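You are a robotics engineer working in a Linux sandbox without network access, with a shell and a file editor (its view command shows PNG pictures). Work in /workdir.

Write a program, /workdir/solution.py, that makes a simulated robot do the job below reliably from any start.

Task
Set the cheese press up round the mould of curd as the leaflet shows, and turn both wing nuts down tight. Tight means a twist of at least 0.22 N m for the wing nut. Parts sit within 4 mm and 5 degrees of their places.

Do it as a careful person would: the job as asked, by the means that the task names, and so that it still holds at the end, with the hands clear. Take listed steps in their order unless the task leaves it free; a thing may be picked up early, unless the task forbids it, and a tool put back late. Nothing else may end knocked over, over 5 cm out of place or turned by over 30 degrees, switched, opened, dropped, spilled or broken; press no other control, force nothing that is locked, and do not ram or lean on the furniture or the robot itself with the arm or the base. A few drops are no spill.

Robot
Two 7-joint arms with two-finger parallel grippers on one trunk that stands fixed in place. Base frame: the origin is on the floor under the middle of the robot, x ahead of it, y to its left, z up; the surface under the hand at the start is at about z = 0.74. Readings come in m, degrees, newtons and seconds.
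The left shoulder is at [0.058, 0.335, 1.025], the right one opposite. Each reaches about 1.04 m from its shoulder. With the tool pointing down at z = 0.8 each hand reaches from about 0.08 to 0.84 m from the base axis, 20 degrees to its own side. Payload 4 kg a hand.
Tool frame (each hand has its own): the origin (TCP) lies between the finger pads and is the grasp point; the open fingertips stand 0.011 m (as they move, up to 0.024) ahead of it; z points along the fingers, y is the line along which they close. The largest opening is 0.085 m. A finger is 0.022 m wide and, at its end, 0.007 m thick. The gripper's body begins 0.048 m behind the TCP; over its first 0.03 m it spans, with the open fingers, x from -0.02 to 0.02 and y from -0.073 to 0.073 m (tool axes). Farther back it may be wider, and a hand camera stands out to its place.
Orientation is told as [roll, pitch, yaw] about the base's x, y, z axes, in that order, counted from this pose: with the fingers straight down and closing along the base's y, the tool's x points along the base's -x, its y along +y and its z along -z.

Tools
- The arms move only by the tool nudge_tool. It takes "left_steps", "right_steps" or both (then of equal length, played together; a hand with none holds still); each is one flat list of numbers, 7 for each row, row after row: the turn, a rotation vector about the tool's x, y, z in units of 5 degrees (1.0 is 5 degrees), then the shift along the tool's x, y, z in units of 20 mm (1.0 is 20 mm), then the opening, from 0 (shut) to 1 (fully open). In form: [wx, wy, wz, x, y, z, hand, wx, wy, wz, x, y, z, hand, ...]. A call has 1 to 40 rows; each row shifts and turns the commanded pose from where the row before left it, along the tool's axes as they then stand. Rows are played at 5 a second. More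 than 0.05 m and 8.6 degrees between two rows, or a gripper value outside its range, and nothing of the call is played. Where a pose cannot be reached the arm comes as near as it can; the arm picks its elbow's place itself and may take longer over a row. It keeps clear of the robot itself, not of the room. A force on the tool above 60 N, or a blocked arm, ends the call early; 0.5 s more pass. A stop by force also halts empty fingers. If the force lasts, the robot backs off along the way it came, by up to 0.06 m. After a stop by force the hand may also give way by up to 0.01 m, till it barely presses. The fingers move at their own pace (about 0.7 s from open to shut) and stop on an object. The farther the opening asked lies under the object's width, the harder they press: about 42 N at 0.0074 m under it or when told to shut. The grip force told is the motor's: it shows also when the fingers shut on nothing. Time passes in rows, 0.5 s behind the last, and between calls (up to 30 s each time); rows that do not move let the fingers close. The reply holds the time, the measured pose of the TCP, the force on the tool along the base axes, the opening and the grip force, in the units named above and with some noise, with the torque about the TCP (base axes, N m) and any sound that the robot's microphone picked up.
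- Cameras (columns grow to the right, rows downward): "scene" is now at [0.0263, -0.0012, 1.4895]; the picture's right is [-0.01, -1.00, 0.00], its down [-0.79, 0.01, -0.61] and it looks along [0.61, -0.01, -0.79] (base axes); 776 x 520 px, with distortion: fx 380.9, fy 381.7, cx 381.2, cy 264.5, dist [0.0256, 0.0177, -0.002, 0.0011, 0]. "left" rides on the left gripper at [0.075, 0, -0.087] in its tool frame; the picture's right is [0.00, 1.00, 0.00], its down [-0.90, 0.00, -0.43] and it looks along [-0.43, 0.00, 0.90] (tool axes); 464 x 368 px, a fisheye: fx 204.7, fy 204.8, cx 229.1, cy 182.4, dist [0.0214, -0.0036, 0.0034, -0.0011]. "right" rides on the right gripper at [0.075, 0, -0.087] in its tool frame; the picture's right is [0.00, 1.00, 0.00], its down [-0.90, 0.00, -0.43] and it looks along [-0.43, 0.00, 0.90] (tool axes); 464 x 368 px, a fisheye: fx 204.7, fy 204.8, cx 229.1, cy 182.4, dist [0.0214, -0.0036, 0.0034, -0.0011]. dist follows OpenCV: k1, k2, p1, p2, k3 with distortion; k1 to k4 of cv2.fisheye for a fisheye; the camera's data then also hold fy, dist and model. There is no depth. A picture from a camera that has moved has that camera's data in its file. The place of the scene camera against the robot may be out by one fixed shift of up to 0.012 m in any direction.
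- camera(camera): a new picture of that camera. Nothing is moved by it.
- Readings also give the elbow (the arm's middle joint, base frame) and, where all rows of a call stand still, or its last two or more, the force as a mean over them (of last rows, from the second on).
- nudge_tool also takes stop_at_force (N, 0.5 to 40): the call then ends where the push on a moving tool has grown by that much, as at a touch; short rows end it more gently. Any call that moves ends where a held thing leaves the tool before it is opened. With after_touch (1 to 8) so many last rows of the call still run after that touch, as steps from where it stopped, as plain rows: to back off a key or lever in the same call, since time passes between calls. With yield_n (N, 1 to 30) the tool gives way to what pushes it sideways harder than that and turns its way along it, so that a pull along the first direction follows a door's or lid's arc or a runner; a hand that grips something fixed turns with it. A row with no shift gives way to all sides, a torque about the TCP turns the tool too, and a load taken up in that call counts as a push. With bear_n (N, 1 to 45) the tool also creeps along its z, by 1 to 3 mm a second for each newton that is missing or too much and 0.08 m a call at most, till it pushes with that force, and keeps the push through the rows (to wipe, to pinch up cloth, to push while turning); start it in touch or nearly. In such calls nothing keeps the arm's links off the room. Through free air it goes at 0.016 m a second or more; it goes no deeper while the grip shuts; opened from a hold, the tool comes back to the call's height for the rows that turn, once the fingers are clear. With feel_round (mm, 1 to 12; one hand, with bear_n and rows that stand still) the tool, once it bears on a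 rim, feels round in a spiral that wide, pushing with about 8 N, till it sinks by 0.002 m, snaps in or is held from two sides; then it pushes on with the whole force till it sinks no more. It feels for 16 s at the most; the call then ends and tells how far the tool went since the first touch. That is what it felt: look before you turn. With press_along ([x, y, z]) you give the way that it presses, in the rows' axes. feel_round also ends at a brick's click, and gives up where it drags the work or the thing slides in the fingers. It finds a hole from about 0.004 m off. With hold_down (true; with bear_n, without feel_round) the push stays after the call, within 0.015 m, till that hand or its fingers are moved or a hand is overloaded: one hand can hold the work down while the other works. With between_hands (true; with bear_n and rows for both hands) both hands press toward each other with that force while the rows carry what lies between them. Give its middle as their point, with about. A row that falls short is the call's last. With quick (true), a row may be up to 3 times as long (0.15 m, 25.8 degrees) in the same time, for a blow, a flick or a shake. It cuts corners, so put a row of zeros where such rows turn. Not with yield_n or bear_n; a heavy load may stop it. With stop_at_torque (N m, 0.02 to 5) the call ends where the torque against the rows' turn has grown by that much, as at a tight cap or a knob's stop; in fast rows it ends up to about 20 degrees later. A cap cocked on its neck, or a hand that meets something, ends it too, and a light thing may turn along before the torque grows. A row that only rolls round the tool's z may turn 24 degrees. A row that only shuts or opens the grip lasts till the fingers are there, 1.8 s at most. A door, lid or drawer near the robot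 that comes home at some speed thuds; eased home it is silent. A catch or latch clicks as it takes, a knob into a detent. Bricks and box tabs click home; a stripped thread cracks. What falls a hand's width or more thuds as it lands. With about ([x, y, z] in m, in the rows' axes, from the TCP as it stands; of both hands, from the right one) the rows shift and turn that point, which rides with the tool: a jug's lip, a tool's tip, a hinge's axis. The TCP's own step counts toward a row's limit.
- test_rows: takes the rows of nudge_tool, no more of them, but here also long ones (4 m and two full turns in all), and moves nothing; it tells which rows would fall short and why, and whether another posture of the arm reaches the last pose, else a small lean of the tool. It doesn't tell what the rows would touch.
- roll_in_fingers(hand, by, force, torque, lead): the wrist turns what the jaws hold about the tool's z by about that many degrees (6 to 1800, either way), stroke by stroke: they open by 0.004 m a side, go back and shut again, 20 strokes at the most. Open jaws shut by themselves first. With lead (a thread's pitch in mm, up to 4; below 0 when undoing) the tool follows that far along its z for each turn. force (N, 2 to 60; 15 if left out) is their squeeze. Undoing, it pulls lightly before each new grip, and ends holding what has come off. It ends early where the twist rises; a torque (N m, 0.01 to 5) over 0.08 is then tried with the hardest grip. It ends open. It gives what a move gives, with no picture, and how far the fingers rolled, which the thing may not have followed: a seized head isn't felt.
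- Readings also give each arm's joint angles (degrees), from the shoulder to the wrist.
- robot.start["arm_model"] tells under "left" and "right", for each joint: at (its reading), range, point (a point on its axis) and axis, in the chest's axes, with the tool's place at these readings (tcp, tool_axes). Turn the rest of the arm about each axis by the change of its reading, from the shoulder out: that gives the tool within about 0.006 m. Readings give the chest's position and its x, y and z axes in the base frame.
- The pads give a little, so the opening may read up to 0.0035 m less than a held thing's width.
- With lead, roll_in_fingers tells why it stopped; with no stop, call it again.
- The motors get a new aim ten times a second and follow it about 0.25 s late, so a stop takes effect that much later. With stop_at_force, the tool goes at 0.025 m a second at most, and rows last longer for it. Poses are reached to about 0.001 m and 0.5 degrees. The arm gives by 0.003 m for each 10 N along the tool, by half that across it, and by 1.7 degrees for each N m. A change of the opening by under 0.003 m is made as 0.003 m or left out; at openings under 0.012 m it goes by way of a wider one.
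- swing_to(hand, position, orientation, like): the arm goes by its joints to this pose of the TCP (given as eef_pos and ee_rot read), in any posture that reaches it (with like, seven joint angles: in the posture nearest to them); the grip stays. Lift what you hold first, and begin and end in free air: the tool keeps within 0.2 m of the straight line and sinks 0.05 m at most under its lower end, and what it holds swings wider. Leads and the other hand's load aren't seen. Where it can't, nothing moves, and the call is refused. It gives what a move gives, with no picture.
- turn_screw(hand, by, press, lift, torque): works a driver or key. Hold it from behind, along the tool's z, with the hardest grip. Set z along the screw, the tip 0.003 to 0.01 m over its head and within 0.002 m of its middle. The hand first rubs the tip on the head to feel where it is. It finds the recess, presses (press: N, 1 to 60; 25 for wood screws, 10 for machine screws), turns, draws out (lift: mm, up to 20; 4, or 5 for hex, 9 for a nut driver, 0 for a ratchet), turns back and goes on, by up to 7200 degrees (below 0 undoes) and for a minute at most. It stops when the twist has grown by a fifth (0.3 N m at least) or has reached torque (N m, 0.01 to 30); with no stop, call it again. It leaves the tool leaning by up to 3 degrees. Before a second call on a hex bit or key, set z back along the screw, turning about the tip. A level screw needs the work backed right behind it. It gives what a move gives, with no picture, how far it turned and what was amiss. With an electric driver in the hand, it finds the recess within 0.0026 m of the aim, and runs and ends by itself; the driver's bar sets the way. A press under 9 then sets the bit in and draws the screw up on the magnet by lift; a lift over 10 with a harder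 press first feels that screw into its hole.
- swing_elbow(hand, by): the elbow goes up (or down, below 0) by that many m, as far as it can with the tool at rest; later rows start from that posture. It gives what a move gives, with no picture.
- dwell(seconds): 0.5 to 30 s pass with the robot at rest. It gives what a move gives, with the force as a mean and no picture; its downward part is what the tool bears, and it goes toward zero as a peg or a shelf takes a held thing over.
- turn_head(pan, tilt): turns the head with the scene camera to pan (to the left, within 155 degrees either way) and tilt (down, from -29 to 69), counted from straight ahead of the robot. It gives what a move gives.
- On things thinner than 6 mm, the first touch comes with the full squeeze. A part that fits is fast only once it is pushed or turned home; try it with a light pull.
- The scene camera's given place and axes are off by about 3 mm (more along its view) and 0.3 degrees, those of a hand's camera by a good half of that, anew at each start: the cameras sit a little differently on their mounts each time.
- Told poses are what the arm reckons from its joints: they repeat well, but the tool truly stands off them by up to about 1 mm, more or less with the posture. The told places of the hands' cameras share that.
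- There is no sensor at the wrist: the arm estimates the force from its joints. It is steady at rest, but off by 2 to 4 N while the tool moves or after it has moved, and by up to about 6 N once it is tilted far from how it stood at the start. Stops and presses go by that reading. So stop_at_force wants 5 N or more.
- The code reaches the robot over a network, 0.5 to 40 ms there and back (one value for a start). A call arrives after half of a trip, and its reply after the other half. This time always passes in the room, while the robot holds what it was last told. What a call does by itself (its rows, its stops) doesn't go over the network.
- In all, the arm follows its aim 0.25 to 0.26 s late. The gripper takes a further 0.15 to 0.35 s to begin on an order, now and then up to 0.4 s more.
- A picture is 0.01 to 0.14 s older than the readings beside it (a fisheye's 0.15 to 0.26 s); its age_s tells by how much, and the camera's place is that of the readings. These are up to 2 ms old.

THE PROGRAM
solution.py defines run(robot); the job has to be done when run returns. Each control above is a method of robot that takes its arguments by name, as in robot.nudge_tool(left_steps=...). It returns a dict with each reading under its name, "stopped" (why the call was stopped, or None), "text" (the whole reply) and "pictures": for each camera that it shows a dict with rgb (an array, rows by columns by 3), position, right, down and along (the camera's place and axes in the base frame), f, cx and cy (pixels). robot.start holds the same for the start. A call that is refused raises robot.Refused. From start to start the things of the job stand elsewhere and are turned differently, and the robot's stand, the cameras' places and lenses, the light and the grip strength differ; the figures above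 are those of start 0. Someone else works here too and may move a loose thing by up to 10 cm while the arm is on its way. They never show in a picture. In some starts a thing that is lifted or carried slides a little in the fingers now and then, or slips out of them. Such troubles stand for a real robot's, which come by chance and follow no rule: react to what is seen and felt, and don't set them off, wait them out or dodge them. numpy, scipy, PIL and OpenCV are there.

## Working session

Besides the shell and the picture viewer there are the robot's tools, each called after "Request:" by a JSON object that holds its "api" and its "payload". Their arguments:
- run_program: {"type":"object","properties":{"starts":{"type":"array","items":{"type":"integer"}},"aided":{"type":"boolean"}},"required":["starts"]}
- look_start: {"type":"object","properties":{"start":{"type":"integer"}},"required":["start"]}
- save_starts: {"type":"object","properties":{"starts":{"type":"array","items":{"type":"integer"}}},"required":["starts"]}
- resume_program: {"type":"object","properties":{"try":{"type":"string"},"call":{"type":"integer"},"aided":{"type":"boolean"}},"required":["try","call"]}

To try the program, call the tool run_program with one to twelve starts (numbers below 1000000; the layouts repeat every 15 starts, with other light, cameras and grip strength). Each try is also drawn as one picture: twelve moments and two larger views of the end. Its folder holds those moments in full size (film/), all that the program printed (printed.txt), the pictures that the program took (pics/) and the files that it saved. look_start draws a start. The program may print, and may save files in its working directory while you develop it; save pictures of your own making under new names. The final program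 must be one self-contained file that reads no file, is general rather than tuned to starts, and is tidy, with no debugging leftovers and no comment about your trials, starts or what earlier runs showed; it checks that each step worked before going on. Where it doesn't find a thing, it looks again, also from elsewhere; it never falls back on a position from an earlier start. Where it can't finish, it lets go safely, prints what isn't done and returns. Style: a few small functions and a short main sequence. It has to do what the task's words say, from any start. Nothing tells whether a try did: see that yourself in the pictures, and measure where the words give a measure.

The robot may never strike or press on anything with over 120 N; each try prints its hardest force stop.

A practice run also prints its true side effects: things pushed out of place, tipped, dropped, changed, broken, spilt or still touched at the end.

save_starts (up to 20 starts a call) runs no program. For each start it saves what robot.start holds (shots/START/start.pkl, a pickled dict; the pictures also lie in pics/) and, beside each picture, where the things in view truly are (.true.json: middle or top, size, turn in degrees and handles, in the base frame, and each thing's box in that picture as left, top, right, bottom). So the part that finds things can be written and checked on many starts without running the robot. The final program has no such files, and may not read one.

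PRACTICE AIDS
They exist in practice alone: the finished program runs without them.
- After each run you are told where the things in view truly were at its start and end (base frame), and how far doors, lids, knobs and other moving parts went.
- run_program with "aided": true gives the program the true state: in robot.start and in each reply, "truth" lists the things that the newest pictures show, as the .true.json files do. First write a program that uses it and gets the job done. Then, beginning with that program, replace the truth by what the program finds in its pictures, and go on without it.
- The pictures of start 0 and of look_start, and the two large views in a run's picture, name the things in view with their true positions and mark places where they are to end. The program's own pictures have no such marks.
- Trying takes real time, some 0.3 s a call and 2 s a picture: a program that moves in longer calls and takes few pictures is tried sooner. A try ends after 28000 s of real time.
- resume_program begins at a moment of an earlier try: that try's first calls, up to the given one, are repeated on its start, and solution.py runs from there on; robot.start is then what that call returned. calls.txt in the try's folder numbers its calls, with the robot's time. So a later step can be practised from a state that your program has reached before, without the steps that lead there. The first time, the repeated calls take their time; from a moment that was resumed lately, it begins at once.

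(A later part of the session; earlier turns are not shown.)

```bash
cd /workdir && cat src/c0_outline.py src/d_view.py src/e_find.py
```

```text
# ---------------------------------------------------------------- outlines
# An outline is an array of points, each with its tangent and the way that the surface beside it faces.

def ring(radius, z, outward=0.0, upward=1.0, x=0.0):
    out = level(np.linspace(0, 360, int(20 + 1200 * radius), endpoint=False))
    return np.stack([radius * out + [x, 0, z], np.cross(UP, out), outward * out + upward * UP], 1)


def path(corners, z, step=0.001, foot=False):
    """Straight edges from corner to corner, anticlockwise."""
    rows = []
    for a, b in zip(corners, corners[1:]):
        a, b = np.array([*a, z]), np.array([*b, z])
        count = int(np.ceil(np.linalg.norm(b - a) / step))
        face = np.cross(unit(b - a), UP) - 0.15 * UP if foot else UP
        rows += [(a + (b - a) * (k + 0.5) / count, unit(b - a), face) for k in range(count)]
    return np.array(rows)


def line(start, end, face, count):
    start, end = np.array(start), np.array(end)
    return np.array([(point, unit(end - start), face) for point in np.linspace(start, end, count + 2)[1:-1]])


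def rectangle(x, y, z, step, foot=False):
    return path([(x, y), (-x, y), (-x, -y), (x, -y), (x, y)], z, step, foot)


def drum(radius, height, *rings):
    return np.vstack([ring(radius, height), ring(radius, 0, 1, -0.0015 / height), *rings])


def cup(radius, inner, height):
    """Only those edges of a thin wall that stand against something else."""
    return np.vstack([ring(radius, height, -1, 0.0015 / height), ring(inner, height, 1, 0),
                      ring(radius, 0, 1, -0.0015 / height)])


def bar(width, height):
    return np.vstack([rectangle(0.1079, width / 2, height, 0.004), rectangle(0.1079, width / 2, 0, 0.004, foot=True),
                      ring(0.0051, height, x=ROD_SPAN), ring(0.0051, height, x=-ROD_SPAN)])


def mirrored(outline, signs):
    return np.vstack([outline, outline * signs])


WING = np.array([(1.5, 8.3), (-4.5, 8.3), (-7.2, 8.3), (-5, 16), (4, 20.5), (11, 19), (11, 12.5), (1.5, 8.3)]) / 1000
LYING_NUT_OUTLINE = mirrored(np.vstack([path(WING[2:], 0.0103), path([(-0.011, 0.008), (-0.011, 0)], 0.014),
                                        path([(0.0005, 0.007), (0.0005, 0)], 0.014)]), [1, -1, 1])
WING_EDGES = np.vstack([line((0.0083, 0.0018, 0.0125), (0.0125, 0.0018, 0.022), (-1, 0, 0.45), 6),
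                        line((0.0125, 0.0018, 0.022), (0.019, 0.0018, 0.022), UP, 7),
                        line((0.019, 0.0018, 0.022), (0.0205, 0.0018, 0.015), (1, 0, 0.2), 3),
                        line((0.019, 0, 0.022), (0.019, 0.0018, 0.022), UP, 2)])
NUT_OUTLINE = np.vstack([ring(0.0077, 0.0115), ring(0.0046, 0.0115), ring(0.0044, 0, -1, 0.05),
                         mirrored(mirrored(WING_EDGES, [1, -1, 1]), [-1, 1, 1])])
COLLAR_OUTLINE = drum(0.0106, 0.009, ring(0.0046, 0, -1, 0.05), ring(0.0049, 0.009, 1, -0.05))
SPRING_OUTLINE = drum(0.009, 0.031, ring(0.0059, 0.031), ring(0.0059, 0.002, -1, -0.05))
LYING_SPRING_OUTLINE = np.vstack([rectangle(0.016, 0.009, 0.009, 0.0015),
                                  *(line((x, -0.006, 0.017), (x, 0.006, 0.017), UP, 6) for x in np.arange(-5, 6) * 0.0027)])
DISH_OUTLINE = np.vstack([ring(0.0638, 0.020), ring(0.0606, 0.020)])
BOARD_OUTLINE = rectangle(0.1145, 0.0795, BOARD - TABLE - 0.002, 0.004)
PAD_EDGES = np.array([[(9, 43, 11.4), (-11, 43, 11.4)], [(-11, 43, 10.4), (-11, 43, -21.6)],
                      [(11, 44, 9.4), (11, 44, -22.6)], [(11, 49.6, -0.6), (11, 49.6, -22.6)],
                      [(11, 44, -26.4), (11, 49.6, -26.4)], [(11, 43, 8), (11, 49.6, 8)]]) / 1000
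OPEN_PADS_OUTLINE = mirrored(np.vstack([line(*edge, -UP, 16) for edge in PAD_EDGES]), [1, -1, 1])


# ---------------------------------------------------------------- pictures

class View:
    """A picture with its camera's model, corrected for the error of its mount."""

    def __init__(self, picture, tool=None, mount_error=None):
        self.picture, self.tool = picture, tool
        self.rgb = picture['rgb'].astype(np.float32)
        self.clear = np.ones(self.rgb.shape[:2], np.float32)
        self.mount(mount_error)

    def hide(self, points):
        """Leaves out the part of the picture that a convex thing covers."""
        blot(self.clear, self.project(points), 1)

    def without(self, parts):
        view = copy(self)
        view.clear = self.clear.copy()
        for part in parts:
            view.hide(bulk(part))
        return view

    def hide_hand(self, opening):
        y, z = opening / 2, fingertip(opening)
        pad = [(y + 0.001, z), (y + 0.008, z), (y + 0.014, z - 0.012), (y + 0.016, z - 0.04), (y + 0.001, z - 0.04)]
        link = [(y + 0.002, z - 0.038), (y + 0.016, z - 0.032), (y + 0.03, z - 0.045), (0.07, -0.085), (0.006, -0.085)]
        body = [(0.0, -0.05), (0.04, -0.05), (0.06, -0.1), (0.0, -0.1)]
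        for side in (1, -1):
            for half, corners in ((0.011, pad), (0.015, link), (0.018, body)):
                self.hide(apply(self.tool, [(x, side * y, z) for x in (-half, half) for y, z in corners]))
        rows, columns = np.indices(self.clear.shape)
        self.clear[np.hypot(columns - self.picture['cx'], rows - self.picture['cy']) > 1.07 * self.picture['f']] = 0

    def mount(self, error):
        left, _, right = np.linalg.svd([self.picture[axis] for axis in ('right', 'down', 'along')])
        self.axes, self.centre = left @ right, np.array(self.picture['position'])
        if error is not None:
            self.centre = self.centre + self.tool[:3, :3] @ error[:3]
            self.axes = Rotation.from_rotvec(self.tool[:3, :3] @ error[3:]).apply(self.axes)
        return self

    def project(self, points):
        p = self.picture
        x, y, z = np.moveaxis((points - self.centre) @ self.axes.T, -1, 0)
        if p['model'] == 'fisheye':
            radius = np.hypot(x, y) + 1e-12
            angle = np.arctan2(radius, z)
            scale = angle * np.polyval([*p['dist'][::-1], 1], angle ** 2) / radius
            u, v = x * scale, y * scale
        else:
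            k1, k2, p1, p2, k3 = p['dist']
            x, y = x / np.maximum(z, 1e-3), y / np.maximum(z, 1e-3)
            r2 = x * x + y * y
            scale = np.polyval([k3, k2, k1, 1], np.minimum(r2, 3))
            u = x * scale + 2 * p1 * x * y + p2 * (r2 + 2 * x * x)
            v = y * scale + 2 * p2 * x * y + p1 * (r2 + 2 * y * y)
        return np.stack([u * p['f'] + p['cx'], v * p['fy'] + p['cy']], -1) - 0.5

    @cached_property
    def edges(self):
        """The colour gradients' tensor at twice the picture's size, on a scale that ignores the exposure."""
        image = cv2.resize(np.sqrt(self.rgb + 8), None, fx=2, fy=2, interpolation=cv2.INTER_CUBIC)
        image = cv2.GaussianBlur(image / np.sqrt(np.percentile(self.rgb, 70) + 8), (0, 0), 1.2)
        gx, gy = (cv2.Sobel(image, cv2.CV_32F, *d, scale=0.25) for d in ((1, 0), (0, 1)))
        return np.stack([(gx * gx).mean(-1), (gx * gy).mean(-1), (gy * gy).mean(-1)], -1)

    def edge_strength(self, pixels, normals):
        """How sharply the picture changes along the normals, less what it does across them."""
        xx, xy, yy = np.moveaxis(sample(self.edges, 2 * pixels + 0.5), -1, 0)
        along = xx * normals[..., 0] ** 2 + 2 * xy * normals[..., 0] * normals[..., 1] + yy * normals[..., 1] ** 2
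        return np.maximum(np.sqrt(np.abs(along)) - np.sqrt(np.abs(xx + yy - along)), 0) * sample(self.clear, pixels)

    def trace(self, outline, frame):
        """The points of an outline that face the camera, and their normals in the picture."""
        points = apply(frame, outline[:, 0])
        tangents, faces = (outline[:, k] @ frame[:3, :3].T for k in (1, 2))
        shown = np.sum(faces * (self.centre - points), 1) > 0
        along = self.project(points + 1e-4 * tangents) - self.project(points)
        return outline[shown, 0], unit(along[shown, ::-1] * [1, -1])

    def match(self, outline, frame, shifts=np.zeros((1, 3))):
        """How well an outline lies on the picture's edges (0 to 1), for each of some small shifts."""
        points, normals = self.trace(outline, frame)
        pixels = self.project(apply(frame, points) + 1e-4 * np.eye(4, 3)[:, None])
        pixels = np.float32(pixels[3] + np.tensordot(shifts, (pixels[:3] - pixels[3]) / 1e-4, 1))
        strength = self.edge_strength(pixels, np.float32(normals))
        seen = np.maximum(sample(self.clear, pixels).sum(1), 0.2 * len(points))
        return np.sum(strength / (strength + 0.04), 1) / seen

    def shows(self, outline, frame):
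        """The share of an outline that is in plain view."""
        return sample(self.clear, self.project(apply(frame, outline[None, :, 0]))).mean()

    def nearest_edges(self, outline, frame, reach):
        """For the points of an outline: the edge found within reach pixels, and its weight."""
        points, normals = self.trace(outline, frame)
        pixels, steps = self.project(apply(frame, points)), np.arange(-reach, reach + 0.01, 0.125)
        strength = self.edge_strength(pixels[:, None] + steps[:, None] * normals[:, None], normals[:, None])
        peaks = np.zeros_like(strength)
        peaks[:, 1:-1] = strength[:, 1:-1] * (strength[:, 1:-1] >= np.maximum(strength[:, 2:], strength[:, :-2]))
        best = (peaks * np.exp(-(steps / reach) ** 2)).argmax(1)
        height = peaks[np.arange(len(best)), best]
        return points, normals, pixels + steps[best, None] * normals, height / (height + 0.04)


def sample(image, pixels):
    pixels = np.clip(pixels, -9, 9999).astype(np.float32)
    return cv2.remap(image, pixels[..., 0], pixels[..., 1], cv2.INTER_LINEAR)


def blot(image, points, margin):
    hull = cv2.convexHull(np.int32(np.round(points)))
    cv2.fillConvexPoly(image, hull, 0.0)
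    cv2.polylines(image, [hull], True, 0.0, 2 * margin)


def adjust(scene, doubt, start):
    """Least squares on edges. scene(x) gives a view, an outline and its frame; doubt is the usual size of each x."""
    doubt = np.array(doubt, float)
    x = np.divide(start, doubt, out=0 * doubt, where=doubt > 0)
    for reach in (2.0, 1.4, 1.0):
        view, outline, frame = scene(x * doubt)
        points, normals, edges, weights = view.nearest_edges(outline, frame, reach)

        def misfit(x):
            view, _, frame = scene(x * doubt)
            errors = weights * np.sum((view.project(apply(frame, points)) - edges) * normals, 1) / (0.2 * reach)
            return np.r_[softened(errors) / 2, 2 * softened(x / 2)]

        x = least_squares(misfit, x, max_nfev=15).x
    return x * doubt


def softened(errors):
    return np.sign(errors) * np.sqrt(np.log1p(errors ** 2))


def fit(view, outline, frame, reach, doubt, turns=((0, 0, 0),)):
    """Lays an outline on the picture: within reach of a frame along its axes, and near one of some turns of it."""
    pixel = np.linalg.norm(frame[:3, 3] - view.centre) / view.picture['f']
    grids = [np.arange(-int(far / step), int(far / step) + 1) * step for far, step in zip(reach, (pixel, pixel, 0.0015))]
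    shifts = np.stack(np.meshgrid(*grids), -1).reshape(-1, 3)
    changes = np.array([[*shift, *turn] for turn in np.radians(turns) for shift in shifts])
    matches = np.concatenate([view.match(outline, moved(frame, [0, 0, 0, *turn]), shifts @ frame[:3, :3].T)
                              for turn in np.radians(turns)])
    unlikely = np.sum(softened(changes / (np.array(doubt) + 1e-9) / 2) ** 2, 1)
    start = changes[(matches - 0.02 * unlikely).argmax()]
    frame = moved(frame, adjust(lambda x: (view, outline, moved(frame, x)), doubt, start))
    return frame, view.match(outline, frame)[0]


def fit_flat(view, part, reach, yaws=(0,)):
    """Fits a part that stands level at a known height."""
    doubt = [reach / 2, reach / 2, 0, 0, 0, np.radians(np.ptp(yaws))]
    return fit(view, part.kind.outline, part.frame, (reach, reach, 0), doubt, [(0, 0, yaw) for yaw in yaws])


def fit_held(view, kind, hold):
    """Fits a part in the fingers, where it may have slid, swung or drooped."""
    grip = apply(hold, [0, 0, 0.016])
    outline = kind.outline - [grip, [0, 0, 0], [0, 0, 0]]
    droops = (-4, -2, 0, 2, 4) if abs(grip[1]) > 0.02 else (0,)
    yaws = (-10, -5, 0, 5, 10) if kind is NUT else (0,)
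    doubt = [0.0015, 0.0004, 0.0006, 0.006 * len(droops), 0.012, 0.008 * len(yaws) * (kind.length > 0)]
    frame, match = fit(view, outline, view.tool @ np.linalg.inv(hold) @ pose(grip), (0.008, 0.001, 0.008), doubt,
                       list(product(droops, (-9, -6, -3, 0, 3, 6, 9), yaws)))
    return frame @ pose(-grip), match


def mount_error_of(picture, tool):
    """How far a hand's camera sits off its told place, from where it sees the open finger pads."""
    view = View(picture, tool)
    shifts = np.mgrid[-5:5.1:0.5, -5:5.1:0.5, -7:7.1:1].reshape(3, -1).T / 1000
    rough = np.r_[-shifts[view.match(OPEN_PADS_OUTLINE, tool, shifts @ tool[:3, :3].T).argmax()], 0, 0, 0]
    return rough + adjust(lambda x: (view.mount(rough + x), OPEN_PADS_OUTLINE, tool), [0.002] * 6, np.zeros(6))


# ---------------------------------------------------------------- finding things

CELL = 0.0025
CELLS = np.stack(np.meshgrid(np.arange(0.2, 1.2, CELL), np.arange(-0.75, 0.75, CELL), [TABLE], indexing='ij'), -1)[:, :, 0]


def likeness(tint, nominal):
    """How like a nominal tint the tints are (0 to 1); they may well be paler or deeper."""
    hue, spread = np.array(nominal[:2]), 0.05 + 0.25 * np.hypot(*nominal[:2])
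    depth = np.clip(tint[..., :2] @ hue / (hue @ hue), 0.75, 1.25)
    off = (np.sum((tint[..., :2] - depth[..., None] * hue) ** 2, -1) / spread ** 2
           + ((tint[..., 2] - nominal[2]) / (0.3 + 2.2 * spread)) ** 2)
    return 1 / (1 + off ** 2)


def commonest(colours):
    """The middle of those colours that share the commonest hue."""
    logs = np.log(colours[::len(colours) // 500 + 1])
    alike = np.linalg.norm(np.diff(logs)[:, None] - np.diff(logs), axis=-1) < 0.06
    return np.exp(np.median(logs[alike[alike.sum(1).argmax()]], 0))


def blurred(image, metres):
    return cv2.GaussianBlur(np.float32(image), (0, 0), metres / CELL)


def mean_under(shape, image):
    return cv2.filter2D(np.float32(image), -1, np.float32(shape / shape.sum()), borderType=cv2.BORDER_CONSTANT)


class Chart:
    """What a view shows of the table, laid out flat, in colours measured against the table's own."""

    def __init__(self, view, table, known):
        self.view = view
        near = np.linalg.norm(CELLS[..., :2] - view.centre[:2], axis=-1) < 1.7 * (view.centre[2] - TABLE)
        window = ndimage.find_objects(near.astype(int))[0]
        self.cells = CELLS[window]
        self.seen = np.float32(near[window] & (sample(view.clear, view.project(self.cells)) > 0.9))
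        for part in known:
            self.claim(part)
        self.table_colour = commonest(self.colours(0)[(self.seen > 0) & table[window]])
        self.flat = self.tint(0.005)
        self.bare = (np.linalg.norm(self.flat[..., :2], axis=-1) < 0.1) & (abs(self.flat[..., 2] + 0.3) < 0.75)

    def colours(self, height):
        return blurred(sample(self.view.rgb, self.view.project(self.cells + UP * height)), 0.0015) + 6

    def tint(self, height):
        r, g, b = np.moveaxis(np.log(self.colours(height) / self.table_colour), -1, 0)
        return np.dstack([r - g, g - b, (r + g + b) / 3])

    def claim(self, part):
        """Leaves out as much of the table as a known part covers."""
        rays = bulk(part) - self.view.centre
        ends = self.view.centre + rays * ((TABLE + 0.005 - self.view.centre[2]) / np.minimum(rays[:, 2:], -0.02))
        blot(self.seen, (ends - self.cells[0, 0])[:, 1::-1] / CELL, 3)

    def tall_things(self, base):
        """Large bright things behind the press, such as the leaflet, as posts that rise away from their edges."""
        offset = self.cells - base[:3, 3]
        covered = ~self.bare & (self.flat[..., 2] > -0.6) & (self.seen > 0) & (offset[..., 0] > 0.08)
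        depth = ndimage.distance_transform_edt(ndimage.binary_fill_holes(blurred(covered, 0.008) > 0.45)) * CELL
        depth *= ndimage.maximum_filter(depth, 25) > 0.02
        chosen = ((depth > 0) & (depth < 0.12) & (abs(offset[..., 1]) < SIDE_ROOM))[::6, ::6]
        places, depth = self.cells[::6, ::6][chosen], depth[::6, ::6][chosen]
        return np.column_stack([places[:, :2], 0.008 + 0 * depth, np.minimum(TABLE + 0.04 + 4 * depth, TABLE + 0.27)])

    def spots(self, kind):
        """The likeliest places for a kind: its colour within its shape, and bare table all round."""
        if kind.tint:
            alike, plain = likeness(self.tint(kind.height / 2), kind.tint), self.bare
        else:
            contrast = blurred(np.hypot(*np.gradient(self.flat[..., 2])) * self.seen, 0.005)
            grey = np.linalg.norm(blurred(self.flat, 0.004)[..., :2] - 0.04, axis=-1) < 0.12
            alike, plain = grey * np.clip(contrast / 0.05 - 0.3, 0, 1), self.bare & (contrast < 0.05)
        alike, plain = alike * self.seen, np.where(self.seen, plain, 0.7)
        long = kind.length > 0.05
        radius, margin = kind.radius if long or kind.tint else 0.016, 0.012 + 0.5 * kind.height
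        reach = int((np.hypot(kind.length, radius) + margin) / CELL) + 4
        x, y = np.mgrid[-reach:reach + 1, -reach:reach + 1] * CELL
        yaws, scores = np.arange(0, 180, 6 if long else 180), []
        for c, s, _ in level(yaws):
            out = (np.maximum(abs(c * x + s * y) - kind.length, abs(c * y - s * x) - radius) if long
                   else np.hypot(x, y) - radius)
            scores.append(mean_under(out < 0, alike) * mean_under(abs(out - margin) < 0.005, plain))
        score, turn = np.max(scores, 0), np.argmax(scores, 0)
        smooth = blurred(score, kind.height / 4)
        peaks = np.argwhere((smooth == ndimage.maximum_filter(smooth, 21)) & (score > 0.15))
        found = [Part(kind, pose(self.cells[i, j], yaws[turn[i, j]]), score[i, j]) for i, j in peaks]
        return sorted(found, key=lambda part: -part.score)[:2]

    def examine(self, spot):
        """Lays the outline on a spot; the score then tells of both colour and shape."""
        parts = []
        for kind in filter(None, (spot.kind, LYING.get(spot.kind))):
            yaws = np.arange(-9, 10, 1.5) if kind.length > 0.05 else np.arange(0, max(kind.symmetry - 15, 1), 10)
            frame, match = fit_flat(self.view, Part(kind, spot.frame), 0.009 + kind.height / 5 + kind.length / 7, yaws)
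            parts.append(Part(kind, frame, match * np.sqrt(spot.score)))
        return max(parts, key=lambda part: part.score)


def find(charts, kind, expected=None):
    """The best sighting of a kind, or None. One that lies where it is expected counts for more."""
    parts = [chart.examine(spot) for chart in charts for spot in chart.spots(kind)]
    for part in parts:
        part.score += 0.15 * bool(expected and np.linalg.norm(part.place - expected.place) < 0.015)
    return max((part for part in parts if part.score > kind.least), key=lambda part: part.score, default=None)
```

```bash
cd /workdir && cat src/f_bench.py src/g_work.py src/h_nuts.py
```

```text
# ---------------------------------------------------------------- what is known of the table

VANTAGES = [(-0.09, 0.23), (-0.05, 0.38), (0.03, 0.12), (-0.15, 0.08)]


class Bench:
    """The press, the loose parts and whatever else stands there. Placed parts are kept in the base's frame."""

    def __init__(self, robot):
        self.robot = robot
        self.arms = [Arm(robot, 'left'), Arm(robot, 'right')]
        self.base, self.in_hand = None, None
        self.loose, self.placed, self.clutter = [], [], np.zeros((0, 4))

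    def make_way(self, working=None):
        for arm in self.arms:
            if arm is not working:
                arm.park()

    def rods(self):
        return [Part(ROD, self.base @ pose([x, 0, 0])) for x in (ROD_SPAN, -ROD_SPAN)]

    def stack(self):
        return [Part(part.kind, self.base @ part.frame) for part in self.placed]

    def obstacles(self, leaving=None):
        parts = [Part(BASE, self.base), *self.rods(), *self.stack(), *self.loose]
        corners = [[*apply(self.base, [sx * x, sy * y, 0])[:2], radius, top] for sx in (1, -1) for sy in (1, -1)
                   for x, y, radius, top in ((0.095, 0.06, 0.024, BOARD), (0.049, 0.049, 0.003, DISH.entry))]
        walls = [[x, self.base[1, 3] + side * (SIDE_ROOM + 0.1), 0.1, 2.0]
                 for x in np.arange(0.2, 1.1, 0.05) for side in (1, -1)]
        return np.vstack([*(posts(part) for part in parts if part is not leaving), corners, walls, self.clutter])

    def chart(self, view, known=()):
        middle = [0.6, 0] if self.base is None else self.base[:2, 3]
        return Chart(view, (abs(CELLS[..., :2] - middle) < [0.2, 0.5]).all(-1), known)

    def press(self):
        return [Part(BASE, self.base), *self.rods(), *self.stack()]

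    def find_base(self, views):
        """Searches for the base; of its two like ends, keeps the one that it was known by."""
        found = find([self.chart(view) for view in views], BASE)
        if found:
            end = [0, 1, 0, 0] if self.base is None else self.base[:, 0]
            self.base = max(spins(found.frame, 180), key=lambda frame: frame[:, 0] @ end)
        return found

    def sight_base(self, view):
        """Corrects the base's place, if enough of it is in view; gives the correction."""
        view, before = view.without(self.stack()), self.base
        if view.shows(BASE.outline, before) > 0.25:
            frame, match = fit_flat(view, Part(BASE, before), 0.007, np.arange(-3, 3.1))
            if match < 0.45:
                raise Trouble('the base is not where it was')
            self.base = frame
        return self.base @ np.linalg.inv(before)

    def survey(self, vantage):
        """Finds the base and all loose parts, with the head's camera and both hands'."""
        for arm in self.arms:
            arm.opening = OPEN
        self.make_way()
        scene = View(self.robot.camera(camera='scene')['pictures']['scene'])
        rough = self.find_base([scene])
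        middle = [0.6, 0] if self.base is None else self.base[:2, 3]
        views = []
        for arm in self.arms:
            place = [middle[0] + vantage[0], middle[1] + vantage[1] * arm.side, TRAVEL + 0.02]
            arm.travel(arm.lifted(tool_pose(place, 0, 25)))
            views.append(arm.look())
            arm.park()
        exact = self.find_base(views)
        if self.base is None:
            return
        if rough and exact:
            scene.centre = scene.centre + exact.place - rough.place
        charts = [self.chart(view, self.press()) for view in (scene, *views)]
        self.loose = []
        for kind in ORDER:
            for _ in range(kind.count - sum(part.kind is kind for part in self.placed)):
                part = find(charts, kind)
                if part:
                    self.loose.append(part)
                    for chart in charts:
                        chart.claim(part)
        self.clutter = charts[0].tall_things(self.base)

    def locate(self, kind):
        """A loose part of a kind; surveys the table from one vantage after another until there is one."""
        for vantage in [*VANTAGES, None]:
            parts = [part for part in self.loose if part.kind.name == kind.name]
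            if parts:
                return max(parts, key=lambda part: part.score)
            if vantage:
                self.survey(vantage)
        raise Lost(f'no {kind.name} is to be seen')

    def find_again(self, part, kind, view):
        """Looks for a part from close by, and notes where it is now."""
        self.loose.remove(part)
        seen = find([self.chart(view, self.press() + self.loose)], kind, part)
        if seen:
            self.loose.append(seen)
        return seen

    def seats(self, kind):
        """The frames in which a part may next be set on the press."""
        free = [x for x in ((ROD_SPAN, -ROD_SPAN) if kind.count == 2 else (0,))
                if not any(part.kind is kind and part.place[0] * x > 0 for part in self.placed)]
        return [frame for x in free
                for frame in spins(self.base @ pose([x, 0, kind.seat - TABLE]), 180 if kind.length > 0.05 else 15)]

    def plan(self, part):
        """Plans a part's way to the press. One on its side is first stood up, or laid where that can be done."""
        obstacles, stood = self.obstacles(part), part.kind.stood
        if stood is None:
            plan = plan_move(self.arms, part, self.seats(part.kind), obstacles)
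        else:
            plan = plan_move(self.arms, part, [frame @ stood for frame in spins(pose(part.place), 15)], obstacles)
            if not plan or plan.cost > 25:
                plan = plan_move(self.arms, part, self.handy_places(obstacles), obstacles)
        if not plan or plan.cost > 300:
            self.loose.remove(part)
            raise Trouble(f'the {part.kind.name} is out of reach')
        return plan

    def handy_places(self, obstacles):
        """Free places beside the press, turned towards the nearer shoulder."""
        places = [self.base[:3, 3] + [x, y, 0] for x in (0.06, 0.0, -0.06) for y in (0.25, 0.32, -0.25, -0.32)]
        return [pose(place, azimuth_of(self.arms[int(place[1] < 0)].shoulder - place)) for place in places
                if min(np.linalg.norm(obstacles[:, :2] - place[:2], axis=1) - obstacles[:, 2]) > 0.06]


# ---------------------------------------------------------------- moving parts

SEATED = 0.0025         # a part that ends less than this above its seat is home
IN_PLACE = 0.0028


def nearest_spin(part, frame):
    return max(spins(part.frame, part.kind.symmetry), key=lambda spun: spun[:, 0] @ frame[:, 0])


def look_closely(bench, part, kind, arm, tool):
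    """Gives the part as seen from a pose near it, unless it has been moved."""
    bench.make_way(arm)
    arm.opening = min(OPEN, part.kind.width + part.kind.gap + 0.02)
    arm.travel(tool)
    seen = bench.find_again(part, kind, arm.look())
    return seen if seen and np.linalg.norm(seen.place - part.place) < 0.012 else None


def approach(bench, kind):
    """Brings a hand over a part, and follows the part if it has been moved. Gives it with a plan for it."""
    for _ in range(6):
        part = bench.locate(kind)
        if part.kind is kind:
            plan = bench.plan(part)
            seen = look_closely(bench, part, kind, plan.arm, hover(plan.source @ plan.hold))
            if seen and seen.kind is kind and nearest_spin(seen, plan.source)[:, 0] @ plan.source[:, 0] > 0.98:
                return seen, replace(plan, source=nearest_spin(seen, plan.source))
        else:
            seen = look_closely(bench, part, kind, *overlook(bench.arms, part.place, bench.obstacles(part)))
            if seen and seen.kind is not kind:
                plan = bench.plan(seen)
                bench.make_way(plan.arm)
                plan.arm.travel(shifted(plan.source @ plan.hold, UP * 0.06))
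                return seen, plan
    raise Trouble(f'the {kind.name} is not where it was seen')


def pick_up(bench, plan, frame):
    arm, kind, tool = plan.arm, plan.kind, frame @ plan.hold
    bench.in_hand, arm.opening = plan, kind.width + kind.gap
    arm.move(shifted(tool, UP * 0.035), step=0.015)
    if arm.lower(tool[2, 3]) > 0.003:
        raise Trouble(f'something is in the way beside the {kind.name}')
    arm.grip(0)
    if not arm.has(kind):
        let_go(bench)
        raise Trouble(f'the fingers missed the {kind.name}')
    arm.rise()


def let_go(bench):
    plan, bench.in_hand = bench.in_hand, None
    plan.arm.grip(min(OPEN, max(plan.arm.width, plan.kind.width) + 0.010))
    plan.arm.rise()


def set_down(bench, frame):
    """Sets the held part on the table."""
    arm, tool = bench.in_hand.arm, frame @ bench.in_hand.hold
    arm.travel(shifted(tool, UP * 0.03))
    arm.lower(tool[2, 3] - 0.001)
    let_go(bench)


def put_back(bench):
    """Empties the hand after trouble."""
    plan = bench.in_hand
    if plan and plan.arm.opening == 0 and plan.arm.width > 0.0015:
        set_down(bench, plan.source)
    elif plan:
        let_go(bench)


def sight(bench, plan):
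    """Looks at the held part and at its place; gives the tool's pose that brings the one to the other."""
    arm, kind = plan.arm, plan.kind
    view = arm.look()
    if not arm.has(kind):
        raise Trouble(f'the {kind.name} slipped out of the fingers')
    held, _ = fit_held(view, kind, plan.hold)
    view = view.without([Part(kind, held)])
    plan.goal = bench.sight_base(view) @ plan.goal
    tool = plan.goal @ np.linalg.inv(held) @ arm.pose
    if kind.entry == ROD_TIP:
        rod = min(bench.rods(), key=lambda rod: np.linalg.norm(rod.place - view.centre))
        tip, match = fit(view, ROD.outline, rod.frame, (0.002, 0.002, 0), [0.0007, 0.0007, 0, 0, 0, 0])
        tool = shifted(tool, (tip[:3, 3] - rod.place) * (match > 0.5))
    return tool


def work_in(arm, height, feel):
    """Lowers the held part; where it strikes, may feel round for the rod. Tells whether it is home."""
    short = arm.lower(height)
    for _ in range(4 * feel):
        if short > SEATED:
            arm.feel_round()
            short = arm.lower(height)
    return short <= SEATED


def insert(bench, plan):
    """Brings the held part into its place and lets go of it."""
    arm, kind = plan.arm, plan.kind
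    depth = kind.entry - kind.seat
    arm.travel(arm.lifted(lookout(kind, plan.goal, plan.hold)))
    tool = sight(bench, plan)
    for _ in range(4):
        arm.move(lookout(kind, plan.goal, np.linalg.inv(plan.goal) @ tool), step=0.015)
        tool = sight(bench, plan)
        arm.move(shifted(tool, UP * (depth + 0.012)), step=0.015)
        arm.settle(shifted(tool, UP * (depth + 0.005)))
        if work_in(arm, tool[2, 3] + 0.001, feel=kind.entry == ROD_TIP) and arm.has(kind):
            return let_go(bench)
        arm.move(shifted(arm.aim, UP * (tool[2, 3] + depth + 0.012 - arm.aim[2, 3])), step=0.004)
    raise Trouble(f'the {kind.name} does not go into its place')


def inspect(bench, plan):
    """Looks down on the part that was let go; gives its frame."""
    arm, kind = plan.arm, plan.kind
    arm.opening = OPEN
    arm.move(arm.lifted(shifted(arm.aim, (plan.goal[:3, 3] - apply(arm.aim, CAMERA)) * [1, 1, 0])))
    view = arm.look()
    frame, match = fit_flat(view, Part(kind, plan.goal), 0.008, np.arange(-6, 6.1, 1.5) if kind.length else [0])
    if match < 0.3:
        raise Trouble(f'the {kind.name} is not to be seen in its place')
    plan.goal = bench.sight_base(view.without([Part(kind, frame)])) @ plan.goal
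    return frame


def mount(bench, plan):
    """Sets the held part on the press; one that is not held in place by a rod is set again if it sits askew."""
    for last in (False, False, True):
        insert(bench, plan)
        frame = inspect(bench, plan)
        if last or plan.kind.entry == ROD_TIP or np.linalg.norm((frame - plan.goal)[:2, 3]) < IN_PLACE:
            return bench.placed.append(Part(plan.kind, np.linalg.inv(bench.base) @ frame))
        plan.arm.move(plan.arm.lifted(frame @ plan.hold))
        pick_up(bench, plan, frame)


def left_standing(kind, frame):
    """The part that was held on its side and has been set down in this frame."""
    if frame[2, 2] > 0.5:
        return Part(LYING[kind], frame)
    return Part(kind, pose([*apply(frame, UP * kind.radius)[:2], TABLE], azimuth_of(frame[:, 1])))


def install(bench, kind):
    """Fetches one part of a kind and sets it in its place on the press."""
    for _ in range(14):
        try:
            put_back(bench)
            part, plan = approach(bench, kind)
            pick_up(bench, plan, plan.source)
            bench.loose.remove(part)
            if part.kind is kind:
                return mount(bench, plan)
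            set_down(bench, plan.goal)
            bench.loose.append(left_standing(kind, plan.goal))
        except Trouble as trouble:
            print(f'Trying again: {trouble}.')
    raise Lost(f'the {kind.name} could not be set in its place')


# ---------------------------------------------------------------- turning the nuts

FORK = 0.022            # the fingers stand this far apart to drive the wings
PLAY = 39               # degrees by which the wings then lag the hand
STROKE = 180 + PLAY
TIGHT = 0.33            # N m, with room for the error of the arm's estimate
FREE_STROKES = 10       # the thread is free for at least so many half turns


def fork_pose(bench, nut):
    """The arm that turns a nut, and its tool's pose in the middle of a stroke."""
    middle = np.r_[apply(bench.base, [np.sign(nut.place[0]) * ROD_SPAN, 0, 0])[:2], NUT.seat + 0.008]
    choices = []
    for arm in bench.arms:
        for lean in (0, 3, 6, 8, 10, 12):
            tool = tool_pose(middle, azimuth_of(middle - arm.shoulder), lean) @ pose([0, 0, 0.009 - fingertip(FORK)])
            choices.append((arm.best_posture(tool)[1] + lean ** 2 / 4, arm, tool))
    return min(choices, key=lambda choice: choice[0])[1:]


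def turned(tool, since):
    return (azimuth_of((np.linalg.inv(since) @ tool)[:, 0]) + 30) % 360 - 30


def twist(arm, tool):
    """Turns on to a pose and gives the twist on the nut: by how much the hand's torque drops as the fingers open."""
    for _ in range(3):
        if not arm.roll(turned(tool, arm.aim), 1.5):
            break
    arm.rest()
    loaded = arm.moment[2]
    arm.grip(FORK + 0.012)
    arm.rest()
    return loaded - arm.moment[2]


def pull_tight(arm):
    """Turns on by small steps as long as the nut resists; tells whether it is tight."""
    stop = arm.aim
    for further in (1, 2.5, 4, 5.5, 7):
        felt = twist(arm, stop @ pose(yaw=further))
        if felt > TIGHT:
            return True
        arm.roll(-6, 3)
        arm.grip(FORK)
        if further > 1 and felt < 0.13:
            break
    return False


def stroke(arm, start, quick):
    """Turns to the end of a stroke, or until the nut is tight, which it tells."""
    pace, limit = (15, 0.7) if quick else (1.5, 0.27)
    for _ in range(16):
        left = STROKE - turned(arm.aim, start)
        if left > 1 and arm.roll(min(left, 40 * pace), pace, stop_at_torque=limit) and pull_tight(arm):
            return True
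    return False


def turn_nut(bench, nut, quick):
    """Turns a nut quickly along its free thread, or else slowly until it is tight. Gives how far it went."""
    arm, middle = fork_pose(bench, nut)
    bench.make_way(arm)
    arm.opening = 0.055
    arm.travel(shifted(middle, UP * 0.04))
    middle = bench.sight_base(arm.look()) @ middle
    start = middle @ pose(yaw=-STROKE / 2)
    arm.move(shifted(middle, UP * 0.04))
    arm.roll(azimuth_of((np.linalg.inv(start) @ bench.base @ nut.frame)[:, 0]) % 180 - STROKE / 2, 23)
    arm.settle(shifted(arm.aim, -UP * 0.03))
    if arm.lower(middle[2, 3]) > 0.003:
        raise Lost('the fingers do not get round a wing nut')
    total = 0.0
    for count in range(FREE_STROKES if quick else 20):
        if count:
            arm.roll(-turned(arm.aim, start), 23)
            arm.settle(start)
        arm.grip(FORK)
        begun = turned(arm.aim, start)
        tight = stroke(arm, start, quick)
        total += turned(arm.aim, start) - begun - PLAY
        arm.grip(0.055)
        if tight:
            break
    nut.frame = pose(nut.place, azimuth_of((np.linalg.inv(bench.base) @ arm.pose @ pose(yaw=-PLAY))[:, 0]))
    arm.rise()
    if not quick and not tight:
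        raise Lost('a wing nut does not get tight')
    return total


def tighten(bench):
    """Runs both nuts down, then tightens them in turn until neither gives."""
    nuts = [part for part in bench.placed if part.kind is NUT]
    for nut in nuts:
        turn_nut(bench, nut, quick=True)
    for turn in range(7):
        if turn_nut(bench, nuts[(turn + 1) % 2], quick=False) < 30 and turn:
            return
    raise Lost('the wing nuts keep giving')


def run(robot):
    bench = Bench(robot)
    steps = [kind for kind in ORDER for _ in range(kind.count)]
    try:
        for kind in steps:
            install(bench, kind)
        tighten(bench)
        print('The press is set up and both wing nuts are tight.')
    except (Lost, Trouble) as failure:
        undone = [f'placing the {kind.name}' for kind in steps[len(bench.placed):]] + ['tightening the wing nuts']
        print(f'Stopped because {failure}. Not done: {", ".join(undone)}.')
    with suppress(Trouble):
        put_back(bench)
        bench.make_way()
```

```bash
cd /workdir && cat src/x_lib.py src/x_debug.py; cat w6.py w7.py u10.py; ls runs; nproc
```

```text
import pickle
np.set_printoptions(precision=4, suppress=True, linewidth=170)
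KINDS=[DISH,MOULD,DISC,BLOCK,WOOD_BAR,SPRING,METAL_BAR,COLLAR,NUT]
N=[0]
LYING_NUT=LYING[NUT]
UPR={v:k for k,v in LYING.items()}
TN=dict(zip(KINDS+[LYING_NUT,BASE],['whey dish','cheese mould','yellow pressing disc','red pusher block','wooden pressing bar','spring','metal top bar','brass collar','wing nut','wing nut','cheese press base']))
for l,k in UPR.items(): TN[l]=TN[k]
def shot(arm,tag,cam=None,**kw):
    r=arm.robot.camera(camera=cam or arm.name); N[0]+=1
    pickle.dump(dict(pic=r['pictures'][cam or arm.name],tag=tag,tool=arm.pose,w=arm.width,side=arm.name,truth=r.get('truth'),**kw),open(f'v{N[0]:03d}_{tag}.pkl','wb'))
    return r['truth']
def say(a,tag):
    print(tag,a.name,'t',a.reply['time_s'],'p',a.pose[:3,3],'err',np.round((a.pose-a.aim)[:3,3]*1000,1),'F',a.force,'M',a.moment,'w',a.width,'j',np.round(a.joints),(a.reply['stopped'] or '')[:60])
def to_part(t):
    k=[k for k in KINDS if TN[k]==t['name']]
    if not k: return None
    k=k[0]; c=t['centre']
    if k is NUT and t['tilt']>60: return Part(LYING_NUT,pose([c[0],c[1],t['foot_top_z'][0]],t['yaw']-90))
    return Part(k,pose([c[0],c[1],c[2]-k.height/2],t['yaw']))
def near(truth,name,c):
    L=[t for t in truth if t['name']==name.replace('lying ','')]
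    if not L: print('   NOT LISTED',name); return None
    return min(L,key=lambda t:np.linalg.norm(np.array(t['centre'])-c))
def brief(t): return t and (t['name'],t['centre'],t['yaw'],t['tilt'],t['foot_top_z'])

import time
import inspect as _insp
_look=Arm.look; _fit=fit; _find=find; _install=install; _lower=Arm.lower; _twist=twist; _plan=Bench.plan; _turn=turn_nut; _read=Arm.read; _run=run; _stroke=stroke
S=dict(kind='',truth=[],bench=None,log=[],t=0)
LIMIT=2300
def log(*a): S['log'].append(f"{S['t']:.0f} "+' '.join(map(str,a))); open('log.txt','w').write('\n'.join(S['log'])+'\n')
def read(self,reply):
    S['t']=reply.get('time_s',0)
    if reply.get('truth'): S['last']=reply['truth']
    if reply.get('sound'): log('SOUND',reply['sound'])
    if reply['stopped'] and 'force on the tool changed' not in reply['stopped'] and 'torque grew' not in reply['stopped'] and 'sank and' not in reply['stopped']: log('STOP',reply['stopped'][:200])
    r=_read(self,reply)
    if S['t']>LIMIT and not S.get('out'): S['out']=1; raise Lost('DEV TIME LIMIT')
    return r
Arm.read=read
def look(self):
    self.rest(); r=self.robot.camera(camera=self.name); N[0]+=1; fr=_insp.stack()[1]; L=fr.frame.f_locals; b=S['bench']
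    S['truth']=r.get('truth') or []; plan=L.get('plan'); part=L.get('part')
    pickle.dump(dict(pic=r['pictures'][self.name],tool=self.pose,w=self.width,side=self.name,truth=r.get('truth'),mount=self.mount_error,base=b.base,kind=(plan or part) and (plan or part).kind.name,
        hold=plan and plan.hold,goal=plan and plan.goal,source=plan.source if plan else part and part.frame,placed=[(p.kind.name,p.frame) for p in b.placed],loose=[(p.kind.name,p.kind in UPR,p.frame) for p in b.loose]),open(f"v{N[0]:03d}_{S['kind']}_{fr.function}.pkl",'wb'))
    view=View(r['pictures'][self.name],self.pose,self.mount_error); view.hide_hand(self.width); return view
Arm.look=look
def vs_truth(kind,frame):
    if kind is ROD:
        B=[t for t in S['truth'] if t['name']==TN[BASE]]
        if not B: return ''
        B=pose(B[0]['centre'],B[0]['yaw']); d=min((frame[:2,3]-apply(B,[x,0,0])[:2] for x in (ROD_SPAN,-ROD_SPAN)),key=np.linalg.norm); return f'err {np.round(d*1000,1)}'
    L=[t for t in S['truth'] if t['name']==TN[kind]]
    if not L: return ''
    c=apply(frame,[0,0,0.098 if kind is BASE else kind.height/2]); t=min(L,key=lambda t:np.linalg.norm(c-t['centre']))
    return f"err {np.round((c-t['centre'])*1000,1)} truetilt {t['tilt']}"+(f" yaw {(azimuth_of(frame[:,0])-t['yaw']+90)%180-90:.1f}" if kind.length else '')
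def say_fit(who,view,kind,frame,f,m):
    log(f"   v{N[0]} {who} {kind.name} m {m:.2f} vis {view.shows(kind.outline,f):.2f} moved {np.round((f-frame)[:3,3]*1000,1)} tilt {np.degrees(np.arccos(min(1,f[2,2]))):.1f}",vs_truth(kind,f))
_flat=fit_flat; _held=fit_held
def fit(view,outline,frame,*a,**k):
    f,m=_fit(view,outline,frame,*a,**k)
    if outline is ROD.outline: say_fit('tip',view,ROD,frame,f,m)
    return f,m
def fit_flat(view,part,*a,**k):
    f,m=_flat(view,part,*a,**k); who=_insp.stack()[1].function
    if who!='examine': say_fit(who,view,part.kind,part.frame,f,m)
    return f,m
def fit_held(view,kind,hold):
    f,m=_held(view,kind,hold); say_fit('held',view,kind,view.tool@np.linalg.inv(hold),f,m); return f,m
def find(charts,kind,e=None):
    p=_find(charts,kind,e); log(f'   v{N[0]} find',kind.name,p and f"{'lying' if p.kind in UPR else ''} {p.score:.2f} {np.round(p.place[:2],3)} {vs_truth(p.kind,p.frame) if len(charts)==1 else ''}"); return p
def plan(self,part):
    p=_plan(self,part); a=p.arm; c,d=a.coordinates(p.source@p.hold),a.coordinates(p.goal@p.hold)
    log(f"plan {p.kind.name} {a.name} cost {p.cost:.0f} from {np.round(c[:2],2)} h {c[3]:.0f} tilt {c[4]:.0f} to {np.round(d[:2],2)} h {d[3]:.0f} tilt {d[4]:.0f}"); return p
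Bench.plan=plan
def lower(self,h):
    r=_lower(self,h); log(f'   lower {_insp.stack()[1].function} short {r*1000:.1f} F {self.force} w {self.width} xy {np.round(self.pose[:2,3]*1000,1)}'); return r
Arm.lower=lower
def install(bench,kind):
    S['bench']=bench; S['kind']=kind.name.split()[-1]; _install(bench,kind); log('PLACED',kind.name,np.round(bench.placed[-1].place*1000,1))
def nut_truth(arm):
    L=[t for t in S.get('last',[]) if t['name']=='wing nut']
    if not L: return ''
    t=min(L,key=lambda t:np.linalg.norm(t['centre']-arm.pose[:3,3])); return f"nut {t['centre']} {t['yaw']} hand {azimuth_of(arm.pose[:,0]):.0f}"
def twist(arm,tool):
    w=arm.width; r=_twist(arm,tool); log(f'   twist {r:.2f} w {w}',nut_truth(arm)); return r
_feel=Arm.feel_round
def feel_round(self):
    p=self.pose[:3,3]; _feel(self); log('   feel',np.round((self.pose[:3,3]-p)*1000,1),(self.reply['stopped'] or '')[30:110])
Arm.feel_round=feel_round
def stroke(arm,start,quick):
    r=_stroke(arm,start,quick); log('   stroke',quick,r,f'{turned(arm.aim,start):.0f} F {arm.force}',nut_truth(arm)); return r
def turn_nut(bench,nut,quick):
    a,m=fork_pose(bench,nut); log('turn',a.name,f'lean {np.degrees(np.arccos(-m[2,2])):.0f}')
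    r=_turn(bench,nut,quick); log('turned',quick,round(r)); return r
_print=print
def print(*a): log(*a); S['said']=a
def run(robot):
    _run(robot); log('cpu',round(time.process_time())); _print('t',S['t'],*S['said'])
exec(open('dev.py').read())
import sys
ims=[]
for f in sum([sorted(glob.glob(g)) for g in sys.argv[1].split(',')],[]):
    v,d=view_of(f); kind=KN[d['kind']]
    fr,m=fit_flat(v,Part(kind,d['goal']),0.008,np.arange(-12,12.1,3) if kind.length else [0]); c=apply(fr,[0,0,kind.height/2]); t=near(d['truth'],TN[kind],c)
    print(tag(f),f'm {m:.2f}',np.round((fr-d['goal'])[:2,3]*1000,1),t and (np.round((c-t['centre'])*1000,1),t['tilt'],round((azimuth_of(fr[:,0])-t['yaw']+90)%180-90)))
    ims.append(draw(v,[(kind.outline,fr)],half=45,label=f'{tag(f)[4:12]} {m:.2f}',size=230))
mont(ims[:40],'pics/a.png',8)
exec(open('dev.py').read())
from collections import defaultdict
P=defaultdict(list); A=defaultdict(list); O=defaultdict(list)
for run in sorted(glob.glob('runs/020*')):
    fs=sorted(glob.glob(run+'/v*_inspect.pkl')); prev=None
    for f in fs:
        v,d=view_of(f); kind=KN[d['kind']]
        yaws=np.arange(-30,30.1,5) if kind is NUT else np.arange(-6,6.1,1.5) if kind.length else [0]
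        fr,m=fit_flat(v,Part(kind,d['goal']),0.008,yaws); P[kind.name].append(m); O[kind.name].append(np.linalg.norm((fr-d['goal'])[:2,3])*1000)
        # the same place in the picture taken last before the part was set there, where that looked from above
        for g in fs[:fs.index(f)][::-1]:
            w,e=view_of(g)
            if np.linalg.norm((w.centre-d['goal'][:3,3])[:2])<(0.1 if kind in (SPRING,COLLAR) else 0.03) and e['kind']!=d['kind']:
                A[kind.name].append(fit_flat(w,Part(kind,d['goal']),0.008,yaws)[1]); break
for k in P: print(f'{k:14} present',np.round(np.percentile(P[k],[0,10,50]),2),'absent',A[k] and np.round(np.percentile(A[k],[50,90,100]),2),'off',np.round(np.percentile(O[k],[50,90,100]),1))
exec(open('dev.py').read())
import sys
seen=set()
for f in sorted(glob.glob(sys.argv[1])):
    v,d=view_of(f); key=(f.split('/')[1],tuple(np.round(v.centre,2)),d['kind'])
    if key in seen: continue
    seen.add(key); kind=KN[d['kind']]; b=bench_of(d)
    part=min(b.loose,key=lambda p:np.linalg.norm(p.place-d['source'][:3,3])); b.loose.remove(part)
    c=b.chart(v,b.press()+b.loose); sp=c.spots(kind); ex=[c.examine(s) for s in sp]
    T=[to_part(t) for t in d['truth'] if t['name']==TN[kind]]
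    print(tag(f),[(round(float(s.score),2),round(float(e.score),2),round(min([np.linalg.norm((e.place-t.place)[:2]) for t in T]+[9])*1000,1)) for s,e in zip(sp,ex)],c.table_colour.round())
002_start1
003_start6
004_start0
005_start0
006_start1
007_start0
008_start0
009_start0
009_start1
010_start0
010_start1
011_start1
012_start1
015_start15
015_start16
015_start17
015_start18
015_start19
015_start20
015_start21
015_start22
015_start23
015_start24
015_start25
015_start26
016_start0
016_start1
016_start12
016_start3
017_start12
017_start2
017_start3
017_start5
017_start7
017_start9
018_start2
019_start5
020_start12
020_start2
020_start3
020_start34
020_start36
020_start38
020_start40
020_start41
020_start43
020_start44
020_start5
020_start9
021_start38
2
```

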